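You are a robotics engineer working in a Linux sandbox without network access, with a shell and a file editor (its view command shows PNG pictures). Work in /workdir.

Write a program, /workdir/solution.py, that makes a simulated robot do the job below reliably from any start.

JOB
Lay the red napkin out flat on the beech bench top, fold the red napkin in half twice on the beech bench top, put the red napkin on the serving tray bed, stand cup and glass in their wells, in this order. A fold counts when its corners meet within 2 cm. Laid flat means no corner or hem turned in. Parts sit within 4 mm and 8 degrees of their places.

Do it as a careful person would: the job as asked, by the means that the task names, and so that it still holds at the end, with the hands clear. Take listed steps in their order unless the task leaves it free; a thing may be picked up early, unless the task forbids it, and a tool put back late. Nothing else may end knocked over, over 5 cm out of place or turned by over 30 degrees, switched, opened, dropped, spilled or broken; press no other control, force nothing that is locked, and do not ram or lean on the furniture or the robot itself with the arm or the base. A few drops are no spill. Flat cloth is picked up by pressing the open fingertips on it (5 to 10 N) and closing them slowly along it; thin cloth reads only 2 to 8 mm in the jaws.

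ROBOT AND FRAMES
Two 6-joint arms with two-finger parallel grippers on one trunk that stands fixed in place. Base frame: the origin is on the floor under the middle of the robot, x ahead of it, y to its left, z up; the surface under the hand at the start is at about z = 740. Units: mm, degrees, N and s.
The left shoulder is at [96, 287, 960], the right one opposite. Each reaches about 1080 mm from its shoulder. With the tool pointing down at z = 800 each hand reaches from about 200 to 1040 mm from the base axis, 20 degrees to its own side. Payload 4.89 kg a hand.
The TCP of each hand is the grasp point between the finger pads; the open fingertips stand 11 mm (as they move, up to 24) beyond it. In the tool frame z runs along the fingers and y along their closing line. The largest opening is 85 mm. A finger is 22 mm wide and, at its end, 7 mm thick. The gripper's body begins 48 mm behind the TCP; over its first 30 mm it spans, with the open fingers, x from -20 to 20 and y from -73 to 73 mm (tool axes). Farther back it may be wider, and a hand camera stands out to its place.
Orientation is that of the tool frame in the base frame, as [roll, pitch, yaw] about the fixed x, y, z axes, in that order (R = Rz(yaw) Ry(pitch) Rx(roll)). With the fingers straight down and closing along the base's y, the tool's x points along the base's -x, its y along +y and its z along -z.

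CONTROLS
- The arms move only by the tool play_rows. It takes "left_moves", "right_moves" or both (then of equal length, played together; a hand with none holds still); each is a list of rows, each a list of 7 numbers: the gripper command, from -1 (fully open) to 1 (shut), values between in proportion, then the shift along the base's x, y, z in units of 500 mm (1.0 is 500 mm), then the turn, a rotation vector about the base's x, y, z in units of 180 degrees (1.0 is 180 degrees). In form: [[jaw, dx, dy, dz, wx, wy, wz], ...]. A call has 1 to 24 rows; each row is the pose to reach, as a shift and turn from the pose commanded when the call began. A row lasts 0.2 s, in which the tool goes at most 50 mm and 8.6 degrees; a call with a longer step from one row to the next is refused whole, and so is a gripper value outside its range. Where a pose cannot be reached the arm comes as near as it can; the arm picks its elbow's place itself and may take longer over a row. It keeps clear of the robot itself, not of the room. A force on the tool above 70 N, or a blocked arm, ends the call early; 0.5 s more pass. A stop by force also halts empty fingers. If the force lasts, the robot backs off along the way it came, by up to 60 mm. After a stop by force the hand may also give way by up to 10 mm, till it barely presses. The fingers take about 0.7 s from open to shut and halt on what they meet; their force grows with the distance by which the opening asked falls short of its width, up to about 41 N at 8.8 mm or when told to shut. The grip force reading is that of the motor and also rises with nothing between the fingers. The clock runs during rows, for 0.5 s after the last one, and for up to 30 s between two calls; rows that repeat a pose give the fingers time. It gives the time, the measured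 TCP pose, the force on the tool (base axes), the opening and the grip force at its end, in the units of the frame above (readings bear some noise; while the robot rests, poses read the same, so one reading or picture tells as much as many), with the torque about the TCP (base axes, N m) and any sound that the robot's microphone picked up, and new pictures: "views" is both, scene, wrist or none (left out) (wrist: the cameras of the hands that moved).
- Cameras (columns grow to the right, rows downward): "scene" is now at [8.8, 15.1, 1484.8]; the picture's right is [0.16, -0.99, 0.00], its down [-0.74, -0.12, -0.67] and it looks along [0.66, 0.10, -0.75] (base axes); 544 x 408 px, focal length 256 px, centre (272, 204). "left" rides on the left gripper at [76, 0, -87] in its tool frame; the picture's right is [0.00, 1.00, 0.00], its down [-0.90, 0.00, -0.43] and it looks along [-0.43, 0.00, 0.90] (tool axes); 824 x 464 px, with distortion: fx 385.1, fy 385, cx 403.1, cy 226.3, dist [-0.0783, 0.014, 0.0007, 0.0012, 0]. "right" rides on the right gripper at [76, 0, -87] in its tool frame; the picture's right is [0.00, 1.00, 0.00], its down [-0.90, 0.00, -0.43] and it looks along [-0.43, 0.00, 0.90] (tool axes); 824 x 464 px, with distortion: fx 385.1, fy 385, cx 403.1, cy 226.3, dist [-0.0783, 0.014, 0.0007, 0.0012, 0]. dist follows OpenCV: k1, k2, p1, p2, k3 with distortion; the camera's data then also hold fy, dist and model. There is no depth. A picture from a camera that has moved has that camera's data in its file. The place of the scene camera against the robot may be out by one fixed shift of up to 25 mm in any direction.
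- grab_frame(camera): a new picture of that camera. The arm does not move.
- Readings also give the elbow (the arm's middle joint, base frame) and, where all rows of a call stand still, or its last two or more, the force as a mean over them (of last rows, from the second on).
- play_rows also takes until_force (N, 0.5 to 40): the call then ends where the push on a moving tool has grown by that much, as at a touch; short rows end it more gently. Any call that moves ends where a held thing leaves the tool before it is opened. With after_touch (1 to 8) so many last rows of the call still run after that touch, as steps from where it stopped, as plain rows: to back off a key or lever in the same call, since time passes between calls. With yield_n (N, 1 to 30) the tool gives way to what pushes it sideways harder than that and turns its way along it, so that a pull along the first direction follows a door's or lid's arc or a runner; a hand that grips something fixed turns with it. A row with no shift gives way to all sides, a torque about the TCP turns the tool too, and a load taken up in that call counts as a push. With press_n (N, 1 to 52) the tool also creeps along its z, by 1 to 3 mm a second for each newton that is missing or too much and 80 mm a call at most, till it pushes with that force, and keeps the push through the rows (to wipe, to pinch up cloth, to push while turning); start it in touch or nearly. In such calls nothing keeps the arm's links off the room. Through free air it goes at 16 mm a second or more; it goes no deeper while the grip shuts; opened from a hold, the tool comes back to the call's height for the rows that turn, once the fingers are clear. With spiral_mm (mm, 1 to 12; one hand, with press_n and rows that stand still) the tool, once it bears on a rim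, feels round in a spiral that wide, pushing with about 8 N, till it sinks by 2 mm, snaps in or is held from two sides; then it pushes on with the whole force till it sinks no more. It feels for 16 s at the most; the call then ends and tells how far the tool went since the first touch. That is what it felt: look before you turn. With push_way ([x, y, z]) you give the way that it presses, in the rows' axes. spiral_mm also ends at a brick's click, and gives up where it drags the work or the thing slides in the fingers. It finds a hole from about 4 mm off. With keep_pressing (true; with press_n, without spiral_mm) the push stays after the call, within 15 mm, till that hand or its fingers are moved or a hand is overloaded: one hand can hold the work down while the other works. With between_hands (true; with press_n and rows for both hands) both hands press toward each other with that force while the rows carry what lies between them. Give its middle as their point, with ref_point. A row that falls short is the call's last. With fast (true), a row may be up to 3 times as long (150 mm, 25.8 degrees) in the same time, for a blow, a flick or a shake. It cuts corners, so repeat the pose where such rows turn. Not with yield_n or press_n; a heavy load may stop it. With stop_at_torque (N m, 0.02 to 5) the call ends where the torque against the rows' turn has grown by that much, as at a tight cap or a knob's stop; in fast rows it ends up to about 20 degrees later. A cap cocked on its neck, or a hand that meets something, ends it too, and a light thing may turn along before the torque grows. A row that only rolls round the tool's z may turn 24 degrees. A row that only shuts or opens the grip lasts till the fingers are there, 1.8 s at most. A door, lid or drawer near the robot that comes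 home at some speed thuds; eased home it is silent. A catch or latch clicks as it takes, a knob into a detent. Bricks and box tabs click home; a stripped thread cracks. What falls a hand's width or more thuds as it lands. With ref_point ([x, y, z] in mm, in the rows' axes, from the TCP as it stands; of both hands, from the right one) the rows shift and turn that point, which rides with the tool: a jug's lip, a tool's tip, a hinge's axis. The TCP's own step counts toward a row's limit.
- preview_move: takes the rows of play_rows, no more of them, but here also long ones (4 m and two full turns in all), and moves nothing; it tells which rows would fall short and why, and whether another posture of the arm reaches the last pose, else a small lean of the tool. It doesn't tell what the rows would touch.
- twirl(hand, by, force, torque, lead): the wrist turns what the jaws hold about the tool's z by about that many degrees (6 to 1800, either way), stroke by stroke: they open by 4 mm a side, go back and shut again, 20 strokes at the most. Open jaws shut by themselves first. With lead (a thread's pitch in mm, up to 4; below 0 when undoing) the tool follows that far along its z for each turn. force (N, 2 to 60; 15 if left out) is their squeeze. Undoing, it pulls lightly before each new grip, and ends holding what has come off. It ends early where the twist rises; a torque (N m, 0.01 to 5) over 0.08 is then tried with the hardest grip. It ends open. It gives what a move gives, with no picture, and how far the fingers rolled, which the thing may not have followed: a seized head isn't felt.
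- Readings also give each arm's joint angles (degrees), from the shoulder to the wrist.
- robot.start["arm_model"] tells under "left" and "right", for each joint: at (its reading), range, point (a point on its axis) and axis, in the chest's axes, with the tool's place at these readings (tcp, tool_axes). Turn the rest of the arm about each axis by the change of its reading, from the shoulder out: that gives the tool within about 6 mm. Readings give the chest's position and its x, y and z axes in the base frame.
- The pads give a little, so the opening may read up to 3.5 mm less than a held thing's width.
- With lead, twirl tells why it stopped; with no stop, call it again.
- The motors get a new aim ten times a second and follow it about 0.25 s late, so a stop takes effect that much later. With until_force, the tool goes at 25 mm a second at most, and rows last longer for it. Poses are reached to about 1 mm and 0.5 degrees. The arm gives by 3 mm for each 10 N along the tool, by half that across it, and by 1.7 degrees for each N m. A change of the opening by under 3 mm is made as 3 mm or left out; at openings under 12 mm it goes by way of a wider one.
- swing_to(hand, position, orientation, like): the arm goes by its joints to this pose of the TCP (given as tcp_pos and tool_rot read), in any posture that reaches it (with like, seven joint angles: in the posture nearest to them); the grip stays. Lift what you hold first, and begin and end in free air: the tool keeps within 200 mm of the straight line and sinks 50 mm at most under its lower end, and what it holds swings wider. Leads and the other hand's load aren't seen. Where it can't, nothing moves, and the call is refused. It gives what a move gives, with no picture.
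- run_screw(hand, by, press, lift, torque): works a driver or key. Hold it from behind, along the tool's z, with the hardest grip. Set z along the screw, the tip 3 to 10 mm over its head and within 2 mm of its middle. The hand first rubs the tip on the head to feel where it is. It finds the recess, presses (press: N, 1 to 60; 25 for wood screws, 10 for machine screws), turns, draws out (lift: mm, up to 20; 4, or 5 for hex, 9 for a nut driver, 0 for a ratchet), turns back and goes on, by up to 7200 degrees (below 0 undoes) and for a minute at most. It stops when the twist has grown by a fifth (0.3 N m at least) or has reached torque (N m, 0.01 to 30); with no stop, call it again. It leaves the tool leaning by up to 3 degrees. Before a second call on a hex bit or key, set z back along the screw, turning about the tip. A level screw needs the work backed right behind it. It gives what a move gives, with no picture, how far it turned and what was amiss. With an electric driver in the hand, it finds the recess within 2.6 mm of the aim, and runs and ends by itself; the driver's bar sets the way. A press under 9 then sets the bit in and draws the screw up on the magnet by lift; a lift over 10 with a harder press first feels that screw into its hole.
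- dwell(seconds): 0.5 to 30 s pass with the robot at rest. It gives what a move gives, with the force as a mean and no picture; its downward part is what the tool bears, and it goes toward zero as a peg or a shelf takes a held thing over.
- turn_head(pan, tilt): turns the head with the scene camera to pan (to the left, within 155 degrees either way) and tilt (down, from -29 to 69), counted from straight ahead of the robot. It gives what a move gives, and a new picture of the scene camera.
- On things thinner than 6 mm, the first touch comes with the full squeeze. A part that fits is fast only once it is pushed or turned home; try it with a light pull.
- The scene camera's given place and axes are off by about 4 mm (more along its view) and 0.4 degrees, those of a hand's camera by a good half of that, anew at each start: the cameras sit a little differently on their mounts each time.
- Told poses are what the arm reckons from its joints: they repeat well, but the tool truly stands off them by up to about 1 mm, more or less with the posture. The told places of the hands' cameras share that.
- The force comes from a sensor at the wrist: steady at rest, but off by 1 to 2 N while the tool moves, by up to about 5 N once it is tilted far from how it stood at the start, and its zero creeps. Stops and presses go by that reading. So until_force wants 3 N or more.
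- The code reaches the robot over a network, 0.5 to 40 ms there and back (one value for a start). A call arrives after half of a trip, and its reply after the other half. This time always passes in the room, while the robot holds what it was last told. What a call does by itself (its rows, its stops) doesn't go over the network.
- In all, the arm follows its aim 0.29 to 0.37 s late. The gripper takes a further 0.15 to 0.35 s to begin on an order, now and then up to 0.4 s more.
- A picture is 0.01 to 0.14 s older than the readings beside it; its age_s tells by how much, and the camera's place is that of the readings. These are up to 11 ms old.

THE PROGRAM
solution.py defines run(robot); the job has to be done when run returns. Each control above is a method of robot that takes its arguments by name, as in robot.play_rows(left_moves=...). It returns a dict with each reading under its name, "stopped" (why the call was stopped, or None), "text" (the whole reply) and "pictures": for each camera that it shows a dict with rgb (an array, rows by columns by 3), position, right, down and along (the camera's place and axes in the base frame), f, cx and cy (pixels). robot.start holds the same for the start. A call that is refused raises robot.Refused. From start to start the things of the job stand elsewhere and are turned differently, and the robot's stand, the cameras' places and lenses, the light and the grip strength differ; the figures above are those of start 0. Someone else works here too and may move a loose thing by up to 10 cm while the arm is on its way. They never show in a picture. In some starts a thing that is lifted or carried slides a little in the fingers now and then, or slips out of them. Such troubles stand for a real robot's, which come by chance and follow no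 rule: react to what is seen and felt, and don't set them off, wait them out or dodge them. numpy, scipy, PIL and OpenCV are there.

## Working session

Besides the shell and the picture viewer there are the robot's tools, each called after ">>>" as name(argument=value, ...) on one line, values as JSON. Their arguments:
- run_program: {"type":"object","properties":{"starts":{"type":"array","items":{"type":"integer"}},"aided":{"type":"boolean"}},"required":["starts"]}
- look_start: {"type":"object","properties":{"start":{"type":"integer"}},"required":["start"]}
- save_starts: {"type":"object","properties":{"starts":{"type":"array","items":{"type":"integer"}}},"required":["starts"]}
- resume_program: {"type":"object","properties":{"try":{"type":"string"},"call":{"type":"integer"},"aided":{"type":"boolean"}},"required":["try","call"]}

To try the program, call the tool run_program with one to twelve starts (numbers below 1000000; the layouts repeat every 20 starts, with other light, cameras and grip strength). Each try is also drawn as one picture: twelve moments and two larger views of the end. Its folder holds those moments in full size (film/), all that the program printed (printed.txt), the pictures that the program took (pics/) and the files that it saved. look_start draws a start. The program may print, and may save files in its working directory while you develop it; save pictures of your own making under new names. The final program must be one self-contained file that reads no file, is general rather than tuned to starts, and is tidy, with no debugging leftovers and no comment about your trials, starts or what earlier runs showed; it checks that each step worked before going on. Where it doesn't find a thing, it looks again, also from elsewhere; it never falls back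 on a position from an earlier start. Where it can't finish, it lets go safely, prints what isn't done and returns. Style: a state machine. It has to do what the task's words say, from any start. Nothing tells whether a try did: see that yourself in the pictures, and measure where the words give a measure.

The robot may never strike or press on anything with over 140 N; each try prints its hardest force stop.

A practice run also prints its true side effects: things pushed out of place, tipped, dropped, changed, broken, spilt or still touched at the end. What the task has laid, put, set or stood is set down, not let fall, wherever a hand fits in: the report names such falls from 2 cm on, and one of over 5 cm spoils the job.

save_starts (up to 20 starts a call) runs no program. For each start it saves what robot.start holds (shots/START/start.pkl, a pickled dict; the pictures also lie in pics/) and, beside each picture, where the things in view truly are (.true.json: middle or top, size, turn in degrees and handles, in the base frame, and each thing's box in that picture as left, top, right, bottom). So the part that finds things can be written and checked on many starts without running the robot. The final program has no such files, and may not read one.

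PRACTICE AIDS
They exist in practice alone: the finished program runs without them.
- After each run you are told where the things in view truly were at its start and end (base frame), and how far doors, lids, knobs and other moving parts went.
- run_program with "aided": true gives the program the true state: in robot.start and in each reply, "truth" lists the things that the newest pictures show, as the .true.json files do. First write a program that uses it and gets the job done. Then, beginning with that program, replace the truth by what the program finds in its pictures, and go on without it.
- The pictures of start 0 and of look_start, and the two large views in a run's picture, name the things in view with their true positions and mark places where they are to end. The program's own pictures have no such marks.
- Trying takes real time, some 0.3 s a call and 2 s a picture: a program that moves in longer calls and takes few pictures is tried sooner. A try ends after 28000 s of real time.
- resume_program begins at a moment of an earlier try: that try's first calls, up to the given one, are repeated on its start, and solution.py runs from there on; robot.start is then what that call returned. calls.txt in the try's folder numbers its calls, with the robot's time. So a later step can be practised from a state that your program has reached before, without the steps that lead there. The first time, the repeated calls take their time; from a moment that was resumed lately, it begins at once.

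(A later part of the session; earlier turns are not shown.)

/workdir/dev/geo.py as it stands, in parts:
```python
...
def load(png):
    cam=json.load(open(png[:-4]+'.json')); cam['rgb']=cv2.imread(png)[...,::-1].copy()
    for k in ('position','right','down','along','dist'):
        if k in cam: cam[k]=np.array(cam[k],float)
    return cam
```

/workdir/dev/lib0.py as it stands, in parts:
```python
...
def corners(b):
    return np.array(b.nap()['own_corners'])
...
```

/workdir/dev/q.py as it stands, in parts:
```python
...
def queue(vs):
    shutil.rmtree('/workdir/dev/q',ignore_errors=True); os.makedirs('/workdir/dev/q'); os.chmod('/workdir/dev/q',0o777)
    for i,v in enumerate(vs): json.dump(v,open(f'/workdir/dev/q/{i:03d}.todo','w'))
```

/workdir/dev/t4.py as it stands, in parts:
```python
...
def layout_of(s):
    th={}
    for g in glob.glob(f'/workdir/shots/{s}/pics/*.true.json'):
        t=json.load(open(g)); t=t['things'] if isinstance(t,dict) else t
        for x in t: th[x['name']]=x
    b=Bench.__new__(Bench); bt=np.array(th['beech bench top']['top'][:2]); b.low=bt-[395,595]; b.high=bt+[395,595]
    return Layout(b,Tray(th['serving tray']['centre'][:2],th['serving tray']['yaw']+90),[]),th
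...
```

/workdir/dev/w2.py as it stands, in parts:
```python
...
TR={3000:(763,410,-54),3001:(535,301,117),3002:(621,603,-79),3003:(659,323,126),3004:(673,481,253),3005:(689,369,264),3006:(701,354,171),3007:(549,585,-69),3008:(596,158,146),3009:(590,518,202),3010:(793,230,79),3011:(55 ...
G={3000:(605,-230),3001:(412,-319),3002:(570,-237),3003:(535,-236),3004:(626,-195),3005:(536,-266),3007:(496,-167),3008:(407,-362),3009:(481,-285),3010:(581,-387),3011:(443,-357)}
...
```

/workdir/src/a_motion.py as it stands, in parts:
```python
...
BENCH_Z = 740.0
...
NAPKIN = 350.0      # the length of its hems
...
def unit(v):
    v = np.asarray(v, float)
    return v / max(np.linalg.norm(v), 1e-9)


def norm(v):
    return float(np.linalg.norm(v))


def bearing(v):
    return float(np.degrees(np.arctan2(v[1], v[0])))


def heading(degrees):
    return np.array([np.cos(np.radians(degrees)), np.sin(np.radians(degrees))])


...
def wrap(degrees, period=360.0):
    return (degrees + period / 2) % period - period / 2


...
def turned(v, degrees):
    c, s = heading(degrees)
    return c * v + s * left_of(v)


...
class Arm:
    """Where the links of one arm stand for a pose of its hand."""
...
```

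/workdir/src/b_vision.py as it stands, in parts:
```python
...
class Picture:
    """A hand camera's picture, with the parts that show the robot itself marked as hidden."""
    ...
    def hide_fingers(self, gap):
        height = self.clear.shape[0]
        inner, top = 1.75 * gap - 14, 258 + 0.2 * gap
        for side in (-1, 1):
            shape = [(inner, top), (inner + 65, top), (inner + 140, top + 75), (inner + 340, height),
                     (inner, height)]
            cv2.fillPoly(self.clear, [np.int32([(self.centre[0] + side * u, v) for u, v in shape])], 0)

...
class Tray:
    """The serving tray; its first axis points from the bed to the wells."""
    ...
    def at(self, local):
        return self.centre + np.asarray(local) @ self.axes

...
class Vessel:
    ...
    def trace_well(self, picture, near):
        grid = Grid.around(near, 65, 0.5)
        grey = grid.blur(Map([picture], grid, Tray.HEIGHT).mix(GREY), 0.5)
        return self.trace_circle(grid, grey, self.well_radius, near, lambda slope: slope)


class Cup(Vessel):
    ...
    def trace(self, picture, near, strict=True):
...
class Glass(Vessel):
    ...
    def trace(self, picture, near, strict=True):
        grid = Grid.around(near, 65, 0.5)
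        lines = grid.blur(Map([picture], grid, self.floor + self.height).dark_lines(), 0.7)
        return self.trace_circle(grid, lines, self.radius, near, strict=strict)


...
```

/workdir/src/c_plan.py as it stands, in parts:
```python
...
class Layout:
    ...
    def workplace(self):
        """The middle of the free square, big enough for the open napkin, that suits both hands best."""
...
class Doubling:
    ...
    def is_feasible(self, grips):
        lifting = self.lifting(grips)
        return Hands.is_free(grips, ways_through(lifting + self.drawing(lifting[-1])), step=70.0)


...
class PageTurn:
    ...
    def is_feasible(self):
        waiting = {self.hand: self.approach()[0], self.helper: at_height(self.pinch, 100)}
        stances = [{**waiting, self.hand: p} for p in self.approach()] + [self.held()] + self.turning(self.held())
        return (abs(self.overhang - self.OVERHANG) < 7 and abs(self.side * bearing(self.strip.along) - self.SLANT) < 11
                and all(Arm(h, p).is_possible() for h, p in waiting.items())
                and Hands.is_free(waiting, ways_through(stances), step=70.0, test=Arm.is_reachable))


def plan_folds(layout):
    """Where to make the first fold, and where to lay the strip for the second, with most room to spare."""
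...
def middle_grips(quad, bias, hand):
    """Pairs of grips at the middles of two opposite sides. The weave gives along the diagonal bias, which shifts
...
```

```bash
cd /workdir/dev; nproc; cat > t20.py <<'E'
from t4 import *
class Q:
    def __init__(s,c,a):
        s.corners=np.array([c+turned(np.array(p)*NAPKIN/2,a) for p in ((-1,-1),(1,-1),(1,1),(-1,1))])
    def corner(s,k): return s.corners[k%4]
    def along(s,k): return unit(s.corner(k+1)-s.corner(k))
    def on_side(s,k,share=.5): return s.corner(k)+share*(s.corner(k+1)-s.corner(k))
for s in map(int,sys.argv[1:]):
    L,th=layout_of(s); Arm.walls=L.bench.high
    d,g=plan_folds(L); out=[s,g.hand,L.workplace()]
    for a,off in ((0,(0,0)),(10,(-30,20)),(-12,(30,-30))):
        q=Q(L.workplace()+off,a); t0=time.time()
        for b in (45,):
          for sg in (1,-1):
            opts=middle_grips(q,heading(a+45*sg),g.hand)
            i=next((i for i,gr in enumerate(opts) if d.is_feasible(gr)),None)
            gr=opts[i] if i is not None else None
            out.append(f"| b{sg*45} i{i}/{len(opts)} " + (f"turn{wrap(90-bearing(gr['left'][:2]-gr['right'][:2])):.0f} lean{max(norm(p[4:]) for p in gr.values()):.0f}" if gr else ''))
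        out.append(f"{time.time()-t0:.1f}s")
    print(*out,flush=True)
E
(for g in "0 1 2 3 4" "5 6 7 8 9" "10 11 12 13 14" "15 16 17 18 19"; do timeout 100 python3 t20.py $g & done; wait) 2>&1 | sort -n; cat w2.py; grep -n "def calibrate" -A48 ../src/d_skills.py; grep -n "def plan_pair" -A16 ../src/d_skills.py
```

```text
2
0 right [685. -25.] | b45 i0/12 turn90 lean0 | b-45 i0/12 turn0 lean0 0.2s | b45 i0/12 turn80 lean0 | b-45 i0/12 turn-10 lean0 0.2s | b45 i0/12 turn-78 lean0 | b-45 i0/12 turn12 lean0 0.2s
1 left [ 595. -125.] | b45 i0/12 turn0 lean0 | b-45 i0/12 turn90 lean0 0.2s | b45 i0/10 turn-10 lean0 | b-45 i0/10 turn80 lean0 0.2s | b45 i0/12 turn12 lean0 | b-45 i0/12 turn-78 lean0 0.2s
2 right [635.  -5.] | b45 i0/12 turn90 lean0 | b-45 i0/12 turn0 lean0 0.2s | b45 i0/12 turn80 lean0 | b-45 i0/12 turn-10 lean0 0.2s | b45 i0/12 turn-78 lean0 | b-45 i0/12 turn12 lean0 0.2s
3 right [ 595. -105.] | b45 i0/12 turn90 lean0 | b-45 i0/12 turn0 lean0 0.2s | b45 i0/12 turn80 lean0 | b-45 i0/12 turn-10 lean0 0.2s | b45 i0/12 turn-78 lean0 | b-45 i0/12 turn12 lean0 0.2s
4 right [635.  -5.] | b45 i0/12 turn90 lean0 | b-45 i0/12 turn0 lean0 0.1s | b45 i0/12 turn80 lean0 | b-45 i0/12 turn-10 lean0 0.2s | b45 i0/12 turn-78 lean0 | b-45 i0/12 turn12 lean0 0.1s
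5 right [585. -25.] | b45 i0/12 turn90 lean0 | b-45 i0/12 turn0 lean0 0.2s | b45 i0/12 turn80 lean0 | b-45 i0/12 turn-10 lean0 0.1s | b45 i0/12 turn-78 lean0 | b-45 i0/12 turn12 lean0 0.2s
6 right [595.  -5.] | b45 i0/12 turn90 lean0 | b-45 i0/12 turn0 lean0 0.2s | b45 i0/12 turn80 lean0 | b-45 i0/12 turn-10 lean0 0.1s | b45 i0/12 turn-78 lean0 | b-45 i0/12 turn12 lean0 0.1s
7 right [595.  -5.] | b45 i0/12 turn90 lean0 | b-45 i0/12 turn0 lean0 0.2s | b45 i0/12 turn80 lean0 | b-45 i0/12 turn-10 lean0 0.2s | b45 i0/12 turn-78 lean0 | b-45 i0/12 turn12 lean0 0.2s
8 left [ 595. -265.] | b45 i0/8 turn0 lean0 | b-45 i0/8 turn-90 lean0 0.2s | b45 i0/10 turn-10 lean0 | b-45 i0/10 turn-100 lean0 0.2s | b45 i0/8 turn12 lean0 | b-45 i0/8 turn-78 lean0 0.2s
9 right [595.  -5.] | b45 i0/12 turn90 lean0 | b-45 i0/12 turn0 lean0 0.2s | b45 i0/12 turn80 lean0 | b-45 i0/12 turn-10 lean0 0.2s | b45 i0/12 turn-78 lean0 | b-45 i0/12 turn12 lean0 0.1s
10 right [ 685. -175.] | b45 i0/8 turn-90 lean0 | b-45 i0/8 turn0 lean0 0.2s | b45 i0/8 turn-100 lean0 | b-45 i0/8 turn-10 lean0 0.3s | b45 i0/8 turn-78 lean0 | b-45 i0/8 turn12 lean0 0.2s
11 left [ 595. -135.] | b45 i0/12 turn0 lean0 | b-45 i0/12 turn90 lean0 0.2s | b45 i0/10 turn-10 lean0 | b-45 i0/10 turn80 lean0 0.2s | b45 i0/12 turn12 lean0 | b-45 i0/12 turn-78 lean0 0.2s
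12 right [ 595. -145.] | b45 i0/12 turn90 lean0 | b-45 i0/12 turn0 lean0 0.2s | b45 i0/10 turn80 lean0 | b-45 i0/10 turn-10 lean0 0.2s | b45 i0/12 turn-78 lean0 | b-45 i0/12 turn12 lean0 0.2s
13 right [595. -55.] | b45 i0/12 turn90 lean0 | b-45 i0/12 turn0 lean0 0.2s | b45 i0/12 turn80 lean0 | b-45 i0/12 turn-10 lean0 0.2s | b45 i0/12 turn-78 lean0 | b-45 i0/12 turn12 lean0 0.2s
14 right [ 595. -145.] | b45 i0/12 turn90 lean0 | b-45 i0/12 turn0 lean0 0.2s | b45 i0/10 turn80 lean0 | b-45 i0/10 turn-10 lean0 0.1s | b45 i0/12 turn-78 lean0 | b-45 i0/12 turn12 lean0 0.1s
15 right [605. -85.] | b45 i0/12 turn90 lean0 | b-45 i0/12 turn0 lean0 0.2s | b45 i0/12 turn80 lean0 | b-45 i0/12 turn-10 lean0 0.2s | b45 i0/12 turn-78 lean0 | b-45 i0/12 turn12 lean0 0.2s
16 right [635. -35.] | b45 i0/12 turn90 lean0 | b-45 i0/12 turn0 lean0 0.2s | b45 i0/12 turn80 lean0 | b-45 i0/12 turn-10 lean0 0.1s | b45 i0/12 turn-78 lean0 | b-45 i0/12 turn12 lean0 0.1s
17 right [ 635. -105.] | b45 i0/12 turn90 lean0 | b-45 i0/12 turn0 lean0 0.2s | b45 i0/10 turn80 lean0 | b-45 i0/10 turn-10 lean0 0.2s | b45 i0/12 turn-78 lean0 | b-45 i0/12 turn12 lean0 0.2s
18 left [ 595. -155.] | b45 i0/12 turn0 lean0 | b-45 i0/12 turn90 lean0 0.2s | b45 i0/10 turn-10 lean0 | b-45 i0/10 turn80 lean0 0.2s | b45 i0/12 turn12 lean0 | b-45 i0/12 turn-78 lean0 0.2s
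19 right [635.  -5.] | b45 i0/12 turn90 lean0 | b-45 i0/12 turn0 lean0 0.1s | b45 i0/12 turn80 lean0 | b-45 i0/12 turn-10 lean0 0.1s | b45 i0/12 turn-78 lean0 | b-45 i0/12 turn12 lean0 0.2s
from sn import *
from scipy.spatial.distance import pdist
E={3000:((738,437),-54,[[718,316,747],[711,340,750],[713,329,747],[711,329,747]]),
3002:((607,645),-79,[[538,542,747],[541,551,749],[539,547,747],[535,550,747]]),
3003:((692,284),126,[[662,159,747],[669,179,749],[671,169,747],[670,170,747]]),
3004:((683,524),253,[[575,471,747],[586,478,749],[572,479,747],[570,484,747]]),
3005:((690,414),264,[[585,351,752],[596,360,749],[587,351,747],[586,354,747]]),
3007:((530,625),-69,[[475,512,747],[474,533,749],[471,524,748],[469,523,747]]),
3008:((636,135),146,[[661,19,749],[664,25,749],[663,25,752],[655,20,754]]),
3009:((630,531),202,[[583,416,748],[576,439,749],[575,428,748],[575,424,747]]),
3010:((783,185),79,[[676,121,747],[690,138,749],[678,133,747],[673,136,747]]),
3011:((601,233),168,[[496,174,748],[503,173,748],[492,171,753],[504,184,764]])}
for s,(c,yaw,oc) in E.items():
    oc=np.array(oc,float); o=bearing(oc[:,:2].mean(0)-c); o+=wrap(yaw+45-o,90); sd=-1 if s not in(3008,3011) else 1
    al=heading(o-45*sd); ac=-sd*left_of(al); ax=np.array([al,ac])
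    print(s,[(ax@(q-oc[3])[:2]).round().tolist()+[q[2]-oc[3,2]] for q in oc[:3]],'max',pdist(oc).max().round(1))
R=[]
def log(*a):
    if a[0]=='  circle': R.append(a[2])
import re
TR={3000:(763,410,-54),3001:(535,301,117),3002:(621,603,-79),3003:(659,323,126),3004:(673,481,253),3005:(689,369,264),3006:(701,354,171),3007:(549,585,-69),3008:(596,158,146),3009:(590,518,202),3010:(793,230,79),3011:(556,239,168)}
G={3000:(605,-230),3001:(412,-319),3002:(570,-237),3003:(535,-236),3004:(626,-195),3005:(536,-266),3007:(496,-167),3008:(407,-362),3009:(481,-285),3010:(581,-387),3011:(443,-357)}
src=open('/workdir/src/b_vision.py').read()
exec(src[src.index('def trace_circle'):src.index('class Vessel')].replace('fit.x.round(2)','fit.x'))
for s,(x,y,yaw) in TR.items():
    d=f'/workdir/runs/109_start{s}'; fs=sorted(glob.glob(d+'/pics/*.png'))[7:]; t=Tray((x,y),yaw); cup,gl=Cup(),Glass()
    p=loadpic(fs[0]); a,b=[v.trace_well(p,t.at(v.well)) for v in (cup,gl)]
    if a is None or b is None: print(s,'none'); continue
    h=p.origin[2]-754; out='%d spacing e %.1f |'%(s,h*(116/norm(a-b)-1))
    if s!=3006:
        for f in fs[1:5]:
            p=loadpic(f); gl.trace_well(p,t.at(gl.well)); out+=' %.2f@%.0f'%(R[-1][2],p.origin[2]-754)
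        out+=' | right'
        for f in fs[5:9]:
            p=loadpic(f); gl.trace(p,np.array(G[s],float)); out+=' %.2f@%.0f'%(R[-1][2],p.origin[2]-816)
    print(out)
82:    def calibrate(self, hand, xy, level, trace):
83-        """Finds how the camera sits on its mount, from the glass's rim or well seen from opposite sides at two
84-        heights. The circle's size tells the shift along the view, and its places tell the rest."""
85-        heights = (level + 190, level + 340)
86-        for yaw in Arm(hand, pose(xy, 0, 0)).azimuth + np.array([-90, -70, -110, -50, -130]):
87-            poses = [looking_down(xy, z, yaw + turn) for z, turn in zip(heights + heights[::-1], (0, 0, 180, 180))]
88-            if all(Arm(hand, p).is_possible() for p in poses):
89-                break
90-        terms, found, shifts, views = [], [], [], []
91-        for p in poses:
92-            self.hands.travel({hand: p})
93-            self.hands.call("dwell", seconds=0.5)
94-            picture = self.hands.picture(hand)
95-            centre = trace(picture, xy)
96-            if centre is None:
97-                raise Setback("a round mark was lost from view")
98-            across, distance = picture.axes[:2, :2].T, picture.origin[2] - BENCH_Z - level
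99-            terms.append(np.c_[np.eye(2), -across, -across * distance])
100-            shifts.append(distance * (1 / self.glass.scale - 1) / picture.axes[2, 2])
101-            found.append(centre)
102-            views.append(picture.axes[2, :2])
103-        shift = (shifts[0] + shifts[-1]) / 2
104-        found = np.hstack(found) + shift * np.hstack(views)
105-        solution, *_ = np.linalg.lstsq(np.vstack(terms), found, rcond=None)
106-        misfit = np.abs(np.vstack(terms) @ solution - found).max()
107-        log('calibrated', hand, solution[:4], solution[4:] * 57.3, 'shift', round(shift, 1), 'misfit', round(misfit, 2))  #dev
108-        if misfit > 1.5:
109-            raise Setback("a round mark moved while it was measured")
110-        self.hands.mounting[hand] = self.hands.mounting[hand] + np.insert(solution[2:], 2, shift)
111-        return solution[:2]
112-
113-    # --- cup and glass
114-
115-    def vessel_grips(self, hand, vessel):
116-        """Upright grips round the rim, clear of the handle and of the other vessel, best first."""
117-        neighbour = self.cup if vessel is self.glass else self.glass
118-        apart, options = neighbour.xy - vessel.xy, []
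119-        for yaw in np.arange(-180, 180, 15.0):
120-            p = nearest_yaw(hand, pose(vessel.xy, vessel.floor + vessel.height - 28, yaw))
121-            off_handle = 0 if vessel.handle is None else abs(wrap(yaw - vessel.handle, 180))
122-            fingers = np.outer([-60, 60], heading(yaw + 90))
123-            room = np.linalg.norm(fingers - apart, axis=1).min()
124-            arms = [Arm(hand, at_height(p, z)) for z in (height_of(p), Hands.TRAVEL_HEIGHT)]
125-            if off_handle < 45 and room > 55 and arms[1].spare_reach() > 4 and all(a.is_possible() for a in arms):
126-                cost = off_handle / 30 + max(110 - room, 0) / 20 + abs(p[3] - Arm(hand, p).azimuth) / 90
127-                options.append((cost, p))
128-        return [p for _, p in sorted(options, key=lambda option: option[0])]
129-
130-    def carry_way(self, hand, vessel, goal, napkin):
349:    def plan_pair(self, options, plan_lay):
350-        """The first of these pairs of grips that the hands get to and from which a lay can follow, with that lay."""
351-        for grips in (grips for grips in options if all(map(self.layout.is_even, grips.values()))):
352-            if self.hands.route({h: at_height(p, HOVER) for h, p in grips.items()}) is not None:
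353-                plan = plan_lay(grips)
354-                if plan:
355-                    return grips, plan
356-        return None, None
357-
358-    def let_go(self):
359-        """Sets down whatever is held and lifts the open hands clear."""
360-        hands = self.hands
361-        for step in [self.put_vessel_down, self.put_cloth_down] * 3:
362-            with contextlib.suppress(Setback):
363-                step()
364-        hands.holding = {h: None for h in HANDS}
365-        poses = hands.poses()
```

```bash
cd /workdir; grep -n "class Picture" -A62 src/b_vision.py; grep -n "class Vessel" -A105 src/b_vision.py; grep -n "def locate_tray" -A28 src/d_skills.py; grep -n "def picture" -A16 src/a_motion.py
```

```text
64:class Picture:
65-    """A hand camera's picture, with the parts that show the robot itself marked as hidden."""
66-
67-    def __init__(self, data, mounting=np.zeros(5)):
68-        self.rgb = np.asarray(data["rgb"], np.float32)
69-        self.axes = np.array([data["right"], data["down"], data["along"]], float)
70-        self.origin = data["position"] + mounting[:3] @ self.axes
71-        self.axes = cv2.Rodrigues(np.array([mounting[4], -mounting[3], 0.0]))[0] @ self.axes
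72-        self.focus = np.array([data["f"], data.get("fy", data["f"])])
73-        self.centre = np.array([data["cx"], data["cy"]], float)
74-        self.lens = data.get("dist", [0.0] * 5)
75-        self.clear = np.ones(self.rgb.shape[:2], np.uint8)
76-
77-    def project(self, points):
78-        seen = (points - self.origin) @ self.axes.T
79-        x, y = np.moveaxis(np.clip(seen[..., :2] / np.maximum(seen[..., 2:], 1.0), -1.6, 1.6), -1, 0)
80-        k1, k2, p1, p2, k3 = self.lens
81-        r2 = x * x + y * y
82-        gain = 1 + r2 * (k1 + r2 * (k2 + r2 * k3))
83-        bent = np.stack([x * gain + 2 * p1 * x * y + p2 * (r2 + 2 * x * x),
84-                         y * gain + p1 * (r2 + 2 * y * y) + 2 * p2 * x * y], -1)
85-        return bent * self.focus + self.centre
86-
87-    def hide_fingers(self, gap):
88-        height = self.clear.shape[0]
89-        inner, top = 1.75 * gap - 14, 258 + 0.2 * gap
90-        for side in (-1, 1):
91-            shape = [(inner, top), (inner + 65, top), (inner + 140, top + 75), (inner + 340, height),
92-                     (inner, height)]
93-            cv2.fillPoly(self.clear, [np.int32([(self.centre[0] + side * u, v) for u, v in shape])], 0)
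94-
95-    def hide_arm(self, arm):
96-        for centre, radius in zip(*arm.spheres()):
97-            distance = (centre - self.origin) @ self.axes[2]
98-            if distance > 0.6 * norm(centre - self.origin):
99-                size = self.focus[0] * (radius + 12) * norm(centre - self.origin) / distance ** 2
100-                cv2.circle(self.clear, tuple(self.project(centre).astype(int).tolist()), int(size), 0, -1)
101-
102-    def on_plane(self, xy, height):
103-        """The colours at these points of a level plane, and a weight that is 0 where they are unseen."""
104-        points = np.dstack([xy, np.full(xy.shape[:2], BENCH_Z + height)])
105-        pixels = self.project(points).astype(np.float32)
106-        colours = cv2.remap(self.rgb, pixels, None, cv2.INTER_LINEAR, borderMode=cv2.BORDER_REPLICATE)
107-        room = cv2.distanceTransform(np.pad(self.clear, 1), cv2.DIST_L2, 3)[1:-1, 1:-1]
108-        room = np.clip(cv2.remap(room, pixels, None, cv2.INTER_LINEAR) - 2, 0, 30) / 30
109-        return colours, room * (300 / np.linalg.norm(points - self.origin, axis=-1)) ** 3
110-
111-
112-class Map:
113-    """Pictures laid onto one level plane, as logarithms of their colours."""
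114-
115-    def __init__(self, pictures, grid, height):
116-        views = [picture.on_plane(grid.points(), height) for picture in pictures]
117-        self.views = [(np.log(colours + 6), weight ** 3) for colours, weight in views if weight.any()]
118-        self.total = sum((weight for _, weight in self.views), np.zeros(grid.shape))
119-        self.grid, self.seen = grid, self.total > 0
120-
121-    def blend(self, feature):
122-        """A feature, worked out for each picture alone and averaged in favour of the nearest."""
123-        parts = (feature(logs, weight > 0) * weight for logs, weight in self.views)
124-        return sum(parts, np.zeros(self.grid.shape)) / np.where(self.seen, self.total, 1.0)
125-
126-    def mix(self, amounts):
209:class Vessel:
210-    """The cup or the glass: its rim, its well in the tray and where it was seen last."""
211-
212-    def __init__(self, name, radius, height, well, well_radius):
213-        self.name, self.radius, self.height = name, radius, height
214-        self.well, self.well_radius = well, well_radius
215-        self.xy, self.handle, self.floor = None, None, 0.0
216-        self.parked = self.served = False
217-        self.scale = 1.0        # how large the circle traced last appeared, against its true size
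218-
219-    def trace_circle(self, grid, image, radius, near, gain=None, strict=True):
220-        """The centre of the circle along which the image, or the given function of its outward slope,
221-        is greatest; None if too little of it is round."""
222-        rays = heading(np.arange(0, 360, 5.0)).T
223-        radii = radius + np.arange(-4, 4.1, 0.25)
224-
225-        def response(centres, radii):
226-            points = centres[..., None, None, :] + rays[:, None] * radii[:, None]
227-            if gain is None:
228-                return grid.sample(image, points)
229-            outward = rays[:, None] * 0.75
230-            return gain(grid.sample(image, points + outward) - grid.sample(image, points - outward))
231-
232-        centres = Grid.around(near, 28, 1.0).points().reshape(-1, 2)
233-        scores = np.sqrt(np.maximum(response(centres, np.array([radius])), 0)).mean((1, 2))
234-        centre = centres[np.argmax(scores)]
235-        found = radii[np.argmax(response(centre, radii), axis=1)]
236-        terms = np.c_[rays, np.ones(len(rays))]
237-        fit = optimize.least_squares(lambda q: terms @ q - found, [0, 0, radius], loss="cauchy", f_scale=0.4)
238-        log('  circle', radius, fit.x.round(2), 'round', np.mean(np.abs(fit.fun) < 0.9).round(2))  #dev
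239-        self.scale = fit.x[2] / radius
240-        least_round, tolerance = (0.55, 2.5) if strict else (0.35, 4.0)
241-        if np.mean(np.abs(fit.fun) < 0.9) > least_round and abs(fit.x[2] - radius) < tolerance:
242-            return centre + fit.x[:2]
243-        return None
244-
245-    def trace_well(self, picture, near):
246-        grid = Grid.around(near, 65, 0.5)
247-        grey = grid.blur(Map([picture], grid, Tray.HEIGHT).mix(GREY), 0.5)
248-        return self.trace_circle(grid, grey, self.well_radius, near, lambda slope: slope)
249-
250-
251-class Cup(Vessel):
252-    def __init__(self):
253-        super().__init__("cup", 28.0, 55.0, (119.0, 58.0), 19.2)
254-
255-    def search(self, pictures, grid, allowed):
256-        orange = grid.blur(np.minimum(Map(pictures, grid, 0.8 * self.height).mix(ORANGE), 1.0), 16)
257-        orange = (orange - np.median(orange)) * allowed
258-        return grid.peak(orange) if orange.max() > 0.15 else None
259-
260-    def trace(self, picture, near, strict=True):
261-        grid = Grid.around(near, 80, 0.5)
262-        view = Map([picture], grid, self.floor + self.height)
263-        tints = [grid.blur(view.mix(amounts), 0.5) for amounts in (TAN, ORANGE)]
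264-        orange = np.minimum(np.hypot(*[tint - np.median(tint[view.seen]) for tint in tints]), 0.35)
265-        centre = self.trace_circle(grid, orange, self.radius, near, lambda slope: -slope, strict)
266-        if strict and centre is not None:
267-            angles = np.arange(0, 360, 3.0)
268-            spokes = centre + heading(angles).T[:, None] * np.arange(32, 44)[:, None]
269-            self.handle = angles[np.argmax(grid.sample(orange, spokes).mean(1))]
270-        return centre
271-
272-
273-class Glass(Vessel):
274-    def __init__(self):
275-        super().__init__("glass", 24.6, 76.0, (119.0, -58.0), 23.5)
276-
277-    def search(self, pictures, grid, allowed):
278-        """A dark ring that is dark in each of its eighths."""
279-        lines = grid.blur(np.minimum(Map(pictures, grid, self.height).dark_lines(), 0.5), 1.5)
280-        stencil = Grid.around((0, 0), 20.5 * grid.cell, grid.cell).points() + grid.cell / 2
281-        ring = np.abs(np.linalg.norm(stencil, axis=-1) - self.radius) < 1.5
282-        eighth = np.floor(np.arctan2(stencil[..., 1], stencil[..., 0]) * 4 / np.pi) % 8
283-        arcs = [np.float32(ring & (eighth == k)) for k in range(8)]
284-        score = np.sort([cv2.filter2D(lines, -1, arc / arc.sum()) for arc in arcs], axis=0)[1] * allowed
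285-        log('  glass score', score.max().round(3), (score * (np.linalg.norm(grid.points() - grid.peak(score), axis=-1) > 60)).max().round(3))  #dev
286-        return grid.peak(score) if score.max() > 0.07 else None
287-
288-    def trace(self, picture, near, strict=True):
289-        grid = Grid.around(near, 65, 0.5)
290-        lines = grid.blur(Map([picture], grid, self.floor + self.height).dark_lines(), 0.7)
291-        return self.trace_circle(grid, lines, self.radius, near, strict=strict)
292-
293-
294-# ------------------------------------------------------------------ the napkin
295-
296-class Cloth:
297-    """The napkin's outline: what is red, with the white stripes that adjoin it."""
298-
299-    def __init__(self, pictures, bench, grid, height=2.0):
300-        self.grid = grid
301-        view = Map(pictures, grid, height)
302-        self.on_bench = bench.depth(grid.points()) > 3
303-        self.seen = view.seen & self.on_bench
304-        self.redness = view.mix(RED)
305-        self.red = self.redness > 0.45
306-        bridged = grid.morph(grid.morph(self.red & self.seen, cv2.MORPH_OPEN, 3), cv2.MORPH_CLOSE, 8)
307-        mask = grid.morph(bridged | (view.blend(self.likeness) > 0.5), cv2.MORPH_CLOSE, 2) & self.seen
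308-        mask = grid.morph(ndimage.binary_fill_holes(mask), cv2.MORPH_OPEN, 1)
309-        labels, count = ndimage.label(mask)
310-        reds = ndimage.sum(self.red, labels, range(1, count + 1))
311-        if not count or reds.max() * grid.cell ** 2 < 1500:
312-            raise Setback("the napkin is not in view")
313-        self.mask = labels == 1 + np.argmax(reds)
314-        self.area, self.outline = grid.area(self.mask), grid.outline(self.mask)
70:    def locate_tray(self):
71-        """Looks down into the empty wells and brings the tray's place up to date."""
72-        tray, vessels = self.layout.tray, [v for v in self.layout.vessels if v.floor == 0]
73-        local = np.array([v.well for v in vessels])
74-        picture = self.view(tray.at(local.mean(0)), 250.0, ["left"])
75-        found = [v.trace_well(picture, tray.at(v.well)) for v in vessels]
76-        if any(xy is None for xy in found) or abs(norm(found[0] - found[-1]) - norm(local[0] - local[-1])) > 10:
77-            raise Setback("the tray is not where it was")
78-        yaw = bearing(found[0] - found[1]) - bearing(local[0] - local[1]) if len(found) > 1 else tray.yaw
79-        self.layout.tray = Tray(np.mean(found, axis=0) - turned(local.mean(0), yaw), yaw)
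80-        log('tray', self.layout.tray.centre, round(yaw, 1), found)  #dev
81-
82-    def calibrate(self, hand, xy, level, trace):
83-        """Finds how the camera sits on its mount, from the glass's rim or well seen from opposite sides at two
84-        heights. The circle's size tells the shift along the view, and its places tell the rest."""
85-        heights = (level + 190, level + 340)
86-        for yaw in Arm(hand, pose(xy, 0, 0)).azimuth + np.array([-90, -70, -110, -50, -130]):
87-            poses = [looking_down(xy, z, yaw + turn) for z, turn in zip(heights + heights[::-1], (0, 0, 180, 180))]
88-            if all(Arm(hand, p).is_possible() for p in poses):
89-                break
90-        terms, found, shifts, views = [], [], [], []
91-        for p in poses:
92-            self.hands.travel({hand: p})
93-            self.hands.call("dwell", seconds=0.5)
94-            picture = self.hands.picture(hand)
95-            centre = trace(picture, xy)
96-            if centre is None:
97-                raise Setback("a round mark was lost from view")
98-            across, distance = picture.axes[:2, :2].T, picture.origin[2] - BENCH_Z - level
246:    def picture(self, hand):
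247-        picture = Picture(self.call("grab_frame", camera=hand)["pictures"][hand], self.mounting[hand])
248-        picture.hide_fingers(self.gap(hand))
249-        picture.hide_arm(Arm(other(hand), self.pose(other(hand))))
250-        return picture
251-
252-    @staticmethod
253-    def rows(start, ways, step):
254-        """For each hand the poses, row by row, that lead from start through its waypoints."""
255-        rows, last = {h: [] for h in ways}, dict(start)
256-        for goals in zip(*ways.values()):
257-            changes = {h: goal - last[h] for h, goal in zip(ways, goals)}
258-            count = int(np.ceil(max(max((norm(c[:3]) + 0.42 * norm(c[4:])) / step,
259-                                        (abs(c[3]) + norm(c[4:])) / 7.5, 1) for c in changes.values())))
260-            for h, change in changes.items():
261-                rows[h] += [last[h] + change * k / count for k in range(1, count + 1)]
262-                last[h] = rows[h][-1]
```

```bash
cd /workdir/dev; cat > w4.py <<'E'
import sys,glob,json,os
for f in ('a_motion.py','dev.py','b_vision.py'): exec(open('/workdir/src/'+f).read())
def log(*a): pass
def loadpic(png,m):
    d=json.load(open(png[:-4]+'.json')); d['rgb']=cv2.imread(png)[...,::-1].copy(); p=Picture(d,m); p.hide_fingers(85); return p
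s=open('w2.py').read(); exec(s[s.index('TR={'):s.index('src=')])
def cal(fs,xy,level,trace,gl,m):
    terms,found,shifts,views=[],[],[],[]
    for f in fs:
        picture=loadpic(f,m); centre=trace(picture,xy)
        across, distance = picture.axes[:2, :2].T, picture.origin[2] - BENCH_Z - level
        terms.append(np.c_[np.eye(2), -across, -across * distance])
        shifts.append(distance * (1 / gl.scale - 1) / picture.axes[2, 2])
        found.append(centre); views.append(picture.axes[2, :2])
    shift = (shifts[0] + shifts[-1]) / 2
    found = np.hstack(found) + shift * np.hstack(views)
    solution, *_ = np.linalg.lstsq(np.vstack(terms), found, rcond=None)
    misfit = np.abs(np.vstack(terms) @ solution - found).max()
    return m+np.insert(solution[2:], 2, shift), solution[:2], misfit, np.round(shifts,1)
for s in map(int,sys.argv[1:]):
    x,y,yaw=TR[s]
    d=f'/workdir/runs/109_start{s}'; fs=sorted(glob.glob(d+'/pics/*.png'))[7:]; t=Tray((x,y),yaw); cup,gl=Cup(),Glass()
    z=np.zeros(5)
    m,c,mis,sh=cal(fs[1:5],t.at(gl.well),Tray.HEIGHT,gl.trace_well,gl,z)
    m2,c2,mis2,sh2=cal(fs[1:5],t.at(gl.well),Tray.HEIGHT,gl.trace_well,gl,m)
    sp=[norm(np.subtract(*[v.trace_well(loadpic(fs[0],mm),t.at(v.well)) for v in (cup,gl)])) for mm in (z,m)]
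    print(s,'L',m[:3].round(1),round(mis,2),sh,'again',(m2-m)[:3].round(1),sh2,'spacing',np.round(sp,1))
    m,c,mis,sh=cal(fs[5:9],np.array(G[s],float),76,gl.trace,gl,z)
    m2,c2,mis2,sh2=cal(fs[5:9],np.array(G[s],float),76,gl.trace,gl,m)
    print(s,'R',m[:3].round(1),round(mis,2),sh,'again',(m2-m)[:3].round(1),sh2,c.round(1),G[s],flush=True)
E
(timeout 100 python3 w4.py 3000 3001 3002 3003 3004 3005 & timeout 100 python3 w4.py 3007 3008 3009 3010 3011; wait) 2>&1 | sort -n
```

```text
3000 L [-0.6  2.1 -0.3] 0.18 [-1.8  0.1  2.1  1.2] again [-0.  -0.1  0.3] [-1.3  1.4  2.9  1.9] spacing [115.7 116.1]
3000 R [ 1.2 -0.8  5.5] 0.11 [5.  6.2 7.9 6. ] again [-0.1  0.1 -0.2] [-0.6  0.6  2.1  0.2] [ 606.  -230.5] (605, -230)
3001 L [ 1.2 -0.2 -1.3] 0.07 [-2.   0.4  0.5 -0.6] again [-0.  0.  0.] [-0.7  1.5  1.6  0.8] spacing [115.3 115.8]
3001 R [-0.  -0.5  3.6] 0.03 [3.3 3.7 5.3 4. ] again [-0.1 -0.1 -0.1] [-0.6 -0.1  1.   0.3] [ 412.6 -319.6] (412, -319)
3002 L [-1.3 -1.   0.9] 0.09 [-0.7  1.1  1.7  2.4] again [ 0.1  0.1 -0.3] [-1.8  0.1  0.3  1.3] spacing [116.6 116.1]
3002 R [-1.5  0.9 -7.1] 0.08 [-7.2 -6.6 -5.9 -7. ] again [-0.2 -0.   0.2] [0.  0.7 1.4 0.4] [ 568.5 -237.6] (570, -237)
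3003 L [ 1.2 -0.9  0.4] 0.07 [-1.8  2.6  1.9  2.5] again [ 0.   0.  -0.4] [-2.6  2.1  1.5  1.9] spacing [116.8 116.5]
3003 R [-0.   0.1  0.3] 0.12 [0.2 0.9 1.9 0.5] again [-0.   0.  -0.1] [-0.1  0.3  1.4 -0.1] [ 534.3 -236.4] (535, -236)
3004 L [-2.4  0.7 -1.1] 0.15 [-2.3 -1.4  0.5  0.1] again [-0.  0. -0.] [-1.2 -0.4  2.1  1.2] spacing [115.3 115.9]
3004 R [ 1.9 -1.3 -0.9] 0.08 [-0.9  0.4  1.1 -0.8] again [ 0.   0.  -0.3] [-0.5  1.   1.7 -0.1] [ 627.  -195.9] (626, -195)
3005 L [-0.4  2.4 -3.7] 0.05 [-5.3 -6.3 -1.4 -2.2] again [-0.  -0.   0.5] [-1.3 -2.1  3.   2.2] spacing [114.8 116.8]
3005 R [-0.3  3.1  1.1] 0.17 [1.1 2.6 3.1 1. ] again [ 0.  -0.2  0.9] [1.  2.1 2.6 0.8] [ 537.6 -265.5] (536, -266)
3007 L [ 1.1  0.8 -1.7] 0.09 [-2.9 -1.9  0.1 -0.5] again [-0.1 -0.1  0.3] [-0.9  0.3  1.9  1.4] spacing [115.5 116.4]
3007 R [-1.3 -0.2 -0.1] 0.06 [-0.4  0.1  3.6  0.3] again [ 0.1  0.1 -0.2] [-0.7  0.3  3.6  0.3] [ 495.4 -168.5] (496, -167)
3008 L [ 1.7  0.9 -3. ] 0.18 [-3.8 -1.6 -2.3 -2.3] again [ 0.1 -0.1  0. ] [-0.9  1.1  0.8  1. ] spacing [114.6 116.1]
3008 R [-1.5 -0.3 -5. ] 0.14 [-5.2 -4.6 -3.4 -4.7] again [-0.1 -0.1 -0.1] [-0.4  0.1  1.3  0.2] [ 407.2 -362.5] (407, -362)
3009 L [ 1.1  1.9 -3.5] 0.07 [-5.1 -2.9 -2.6 -2. ] again [ 0.  -0.1  0.5] [-0.7  1.1  0.9  1.8] spacing [115.  116.9]
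3009 R [-0.6 -0.   0.2] 0.21 [0.1 0.3 1.2 0.3] again [-0.  -0.1 -0.1] [-0.1  0.3  0.8  0. ] [ 480.3 -286. ] (481, -285)
3010 L [ 0.5  1.2 -4.4] 0.11 [-6.3 -3.  -3.4 -2.6] again [0.  0.1 0.2] [-1.8  1.5  1.   2.1] spacing [115.  117.2]
3010 R [-1.2 -0.6  2.9] 0.11 [2.9 3.3 3.9 2.9] again [-0.  0. -0.] [-0.2 -0.1  0.5  0.1] [ 580.  -388.6] (581, -387)
3011 L [1.4 0.1 0.9] 0.15 [0.2 1.1 1.7 1.7] again [-0.  -0.   0.1] [-0.6  0.6  0.9  0.8] spacing [116.3 115.9]
3011 R [0.1 1.7 2.1] 0.14 [2.2 2.8 3.5 2. ] again [-0.  -0.1  0.4] [0.5 1.3 1.7 0.4] [ 444.6 -356.5] (443, -357)
```

```bash
cd /workdir; cat dev/q.py; cat src/dev.py; cat build.sh; cat dev/g1.py; grep -n "def short_diagonal" -A6 src/b_vision.py
```

```text
import os,json,shutil
def queue(vs):
    shutil.rmtree('/workdir/dev/q',ignore_errors=True); os.makedirs('/workdir/dev/q'); os.chmod('/workdir/dev/q',0o777)
    for i,v in enumerate(vs): json.dump(v,open(f'/workdir/dev/q/{i:03d}.todo','w'))
import os, json, time
V={}
def log(*a):
    with open('log.txt','a') as f, np.printoptions(precision=1,suppress=True,linewidth=200): print(*a,file=f)
def variant():
    d='/workdir/dev/q'
    for f in sorted(os.listdir(d)):
        if f.endswith('.todo'):
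            try: os.rename(f'{d}/{f}',f'{d}/{f}.done')
            except OSError: continue
            v=json.load(open(f'{d}/{f}.done')); log('variant',v); return v
    return {}
def thing(H,name='red napkin'):
    tr=H.reading.get('truth')
    if tr is None: return None
    if isinstance(tr,dict): tr=tr['things']
    for t in tr:
        if t['name']==name: return t
def show(H,tag):
    L=H.reading
    log(tag,'t',L['time_s'],*[f"| {h[0]} {H.pose(h).round(1).tolist()} F{L[h+'_force']} gap {L[h+'_finger_gap']} ff {L[h+'_finger_force']}" for h in HANDS])
def truth(H,tag,fresh=True):
    if 'truth' not in H.reading: return
    if fresh: H.call('grab_frame',camera='scene')
    n=thing(H)
    if not n: log('T',tag,None); return
    oc=np.array(n['own_corners']); D=cdist(oc,oc)
    log('T',tag,'t',H.reading['time_s'],oc.astype(int).tolist(),'open',n['lies_open'],'top',n['top_z'],'pairs',np.sort(D[np.triu_indices(4,1)])[[0,1,5]].round(1))
    return oc
def _key(J): return '/workdir/dev/mounts/'+'_'.join(str(round(float(x),2)) for x in list(J.hands.robot.start['left_tcp_pos'])+list(J.hands.robot.start['pictures']['left']['position'])+[J.hands.robot.start['pictures']['left']['f']])+'.json'
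def remember(J): json.dump({h:m.tolist() for h,m in J.hands.mounting.items()},open(_key(J),'w'))
def recall(J):
    if V.get('recall') and not J.calibrated and os.path.exists(_key(J)):
        J.hands.mounting={h:(np.array(m) if len(m)==5 else np.insert(m,2,0.)) for h,m in json.load(open(_key(J))).items()}; J.calibrated=set(HANDS); log('recalled')
#!/bin/sh
cd /workdir/src
if [ "$1" = final ]; then cat head.py a_motion.py b_vision.py c_plan.py d_skills.py e_job.py | grep -v '#dev$' > ../solution.py
else cat a_motion.py dev.py b_vision.py c_plan.py d_skills.py e_job.py $1 > ../solution.py; fi
python3 -m py_compile ../solution.py
import sys,glob,re
exec(open('/workdir/src/a_motion.py').read())
def oc(l): return np.array(eval(l[l.index('[['):l.index(']]')+2]),float)
rows=[]
for d in sorted(glob.glob('/workdir/runs/*_start*')):
    if int(d.split('/')[-1][:3])<80: continue
    try: L=open(d+'/log.txt').read().split('\n')
    except: continue
    flat=None
    for l in L:
        if l.startswith('T flat') and '[[' in l: flat=oc(l)
        if l.startswith('T FOLD1') and flat is not None and '[[' in l:
            f=oc(l); c=flat[:,:2]-flat[:,:2].mean(0); d02=unit(c[0]-c[2]); hand=np.sign(d02[0]*d02[1])
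            diag=norm(c[0]-c[2])-norm(c[1]-c[3])
            left=np.argsort(-f[:,1])[:2]; right=np.argsort(f[:,1])[:2]
            tb=[]
            for pr in (left,right):
                top,bot=sorted(pr,key=lambda k:flat[k,0]); tb.append((f[top]-f[bot])[:2].astype(int).tolist())
            rows.append((hand,d[14:],round(bearing(d02)),round(diag),tb)); flat=None
print(sum(r[0]>0 for r in rows),sum(r[0]<0 for r in rows))
for r in rows:
    if r[0]<0 or r[3]<5: print(r)
print('hand+ diag mean',np.mean([r[3] for r in rows if r[0]>0]))
426:    def short_diagonal(self):
427-        k = int(np.argmin(self.diagonals))
428-        return unit(self.corner(k + 2) - self.corner(k))
429-
430-    def on_side(self, k, share=0.5):
431-        """The outline's point across from this share of the way along a side."""
432-        aim = self.corner(k) + share * (self.corner(k + 1) - self.corner(k))
```

```bash
cd /workdir/dev; cat g3.py; python3 g3.py | tail -45; ls mounts | wc -l; for d in ../runs/108_start* ../runs/107_start*; do echo $d $(grep -c recalled $d/log.txt) $(grep -E "^== (first_fold|take_corner|second_fold|check_second_fold)" $d/log.txt | awk '{printf "%s:%d ",$2,$3}'); done
```

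```text
import sys,glob,re
exec(open('/workdir/src/a_motion.py').read())
def oc(l): return np.array(eval(l[l.index('[['):l.index(']]')+2]),float)
for d in sorted(glob.glob('/workdir/runs/10[3458]_start*')):
    L=open(d+'/log.txt').read().split('\n'); edge=[float(re.findall(r'-?\d+\.?\d*',l)[0]) for l in L if l.startswith('layout')][:1]
    for i,l in enumerate(L):
        if l.startswith('T flat'): flat=oc(l)
        if l.startswith('T FOLD1'): f1=oc(l); oh=L[i-1].split('overhang')[1].split()[0]
        if l.startswith('T corner'):
            c=oc(l); near=np.argsort(f1[:,0])[:2]; top,bot=sorted(near,key=lambda k:flat[k,0]); v=flat[0]-flat[2]
            side='R' if f1[near[0],1]>f1[:,1].mean() else 'L'
            print(d[14:],side,'+' if v[0]*v[1]>0 else '-','oh',oh,'top',(f1[top]-[edge[0],0,740])[[0,2]],'bot',(f1[bot]-[edge[0],0,740])[[0,2]],'gripped',c[top,2]-740,c[bot,2]-740,'apart %.0f'%norm(c[top]-c[bot]))
103_start2005 R + oh 52 top [-34.   1.] bot [-41.  -1.] gripped 26.0 23.0 apart 11
103_start2009 R + oh 52 top [-36.   1.] bot [-36. -21.] gripped 30.0 26.0 apart 12
103_start2011 L + oh 51 top [-26. -37.] bot [-25. -28.] gripped 16.0 12.0 apart 10
103_start2013 R + oh 51 top [-32. -10.] bot [-31. -28.] gripped 28.0 22.0 apart 14
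104_start2000 R + oh 50 top [-35. -12.] bot [-39. -21.] gripped 29.0 26.0 apart 10
104_start2001 R + oh 51 top [-31. -11.] bot [-38. -12.] gripped 32.0 28.0 apart 11
104_start2002 R + oh 52 top [-29. -15.] bot [-34. -23.] gripped 29.0 25.0 apart 9
104_start2003 R + oh 50 top [-30.  -3.] bot [-36. -12.] gripped 26.0 24.0 apart 10
104_start2005 R + oh 51 top [-42. -22.] bot [-29. -39.] gripped 31.0 11.0 apart 27
104_start2006 R + oh 50 top [-37.  -8.] bot [-34. -26.] gripped 32.0 28.0 apart 14
104_start2007 R + oh 51 top [-42.  -3.] bot [-34. -31.] gripped 32.0 27.0 apart 12
104_start2008 L + oh 51 top [-26. -42.] bot [-22. -42.] gripped -10.0 10.0 apart 31
104_start2009 R + oh 51 top [-35. -14.] bot [-37. -24.] gripped 28.0 24.0 apart 11
104_start2011 L + oh 51 top [-30. -35.] bot [-19. -33.] gripped 30.0 13.0 apart 30
105_start2001 R + oh 50 top [-35.  -5.] bot [-37. -17.] gripped 26.0 24.0 apart 9
105_start2002 R + oh 52 top [-33.  -2.] bot [-37. -21.] gripped 23.0 21.0 apart 13
105_start2003 R + oh 50 top [-31.  -7.] bot [-34. -21.] gripped 29.0 26.0 apart 13
105_start2009 R + oh 52 top [-35.  -3.] bot [-36. -22.] gripped 30.0 27.0 apart 11
105_start2011 L + oh 65 top [-28. -49.] bot [-11. -45.] gripped 22.0 -38.0 apart 68
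105_start2013 R + oh 51 top [-35.  -2.] bot [-37. -17.] gripped 30.0 27.0 apart 10
105_start2018 L + oh 59 top [-25. -43.] bot [-23. -36.] gripped 27.0 6.0 apart 31
108_start2003 R + oh 48 top [-31. -10.] bot [-33. -18.] gripped 29.0 26.0 apart 9
108_start2004 R + oh 49 top [-36. -16.] bot [-38. -18.] gripped 30.0 27.0 apart 7
108_start2005 R + oh 48 top [-37. -12.] bot [-39. -15.] gripped 26.0 23.0 apart 6
108_start2006 R - oh 49 top [-39.  -7.] bot [-35.  -9.] gripped 28.0 29.0 apart 6
108_start2007 R + oh 48 top [-37. -20.] bot [-34. -28.] gripped 28.0 25.0 apart 7
108_start2008 L - oh 50 top [-35. -17.] bot [-38. -21.] gripped 36.0 28.0 apart 13
108_start2012 L + oh 50 top [-32. -30.] bot [-25. -37.] gripped 31.0 13.0 apart 27
108_start2015 R + oh 48 top [-37. -10.] bot [-36. -15.] gripped 32.0 28.0 apart 6
108_start2016 R + oh 47 top [-34. -20.] bot [-34. -25.] gripped 30.0 27.0 apart 6
108_start2018 L + oh 50 top [-29. -32.] bot [-25. -37.] gripped 30.0 11.0 apart 29
17
../runs/108_start2003 1 first_fold:285 take_corner:356 second_fold:368 check_second_fold:411 check_second_fold:430
../runs/108_start2004 1 first_fold:242 take_corner:295 second_fold:308 check_second_fold:347
../runs/108_start2005 1 first_fold:223 take_corner:273 second_fold:286 check_second_fold:329
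../runs/108_start2006 1 first_fold:344 take_corner:400 second_fold:414 check_second_fold:452
../runs/108_start2007 1 first_fold:217 take_corner:268 second_fold:281 check_second_fold:322
../runs/108_start2008 1 first_fold:268 take_corner:321 second_fold:338 check_second_fold:373 check_second_fold:394
../runs/108_start2010 1
../runs/108_start2011 1
../runs/108_start2012 1 first_fold:283 take_corner:338 second_fold:356 check_second_fold:395 check_second_fold:419
../runs/108_start2015 1 first_fold:247 take_corner:297 second_fold:310 check_second_fold:347
../runs/108_start2016 1 first_fold:245 take_corner:299 second_fold:312 check_second_fold:349
../runs/108_start2018 1 first_fold:310 take_corner:365 second_fold:382 second_fold:397 second_fold:408
../runs/107_start2009 0 first_fold:216
```

```bash
cd /workdir; cp -r src src_bak10; ./build.sh; cd dev; python3 -c "
from q import queue
b={'recall':1,'nosweep':1,'limit':280,'stop':'check_second_fold'}
queue([{**b,'OVERHANG':o} for o in (49,44)*6])"; ls q
```

```text
000.todo
001.todo
002.todo
003.todo
004.todo
005.todo
006.todo
007.todo
008.todo
009.todo
010.todo
011.todo
```

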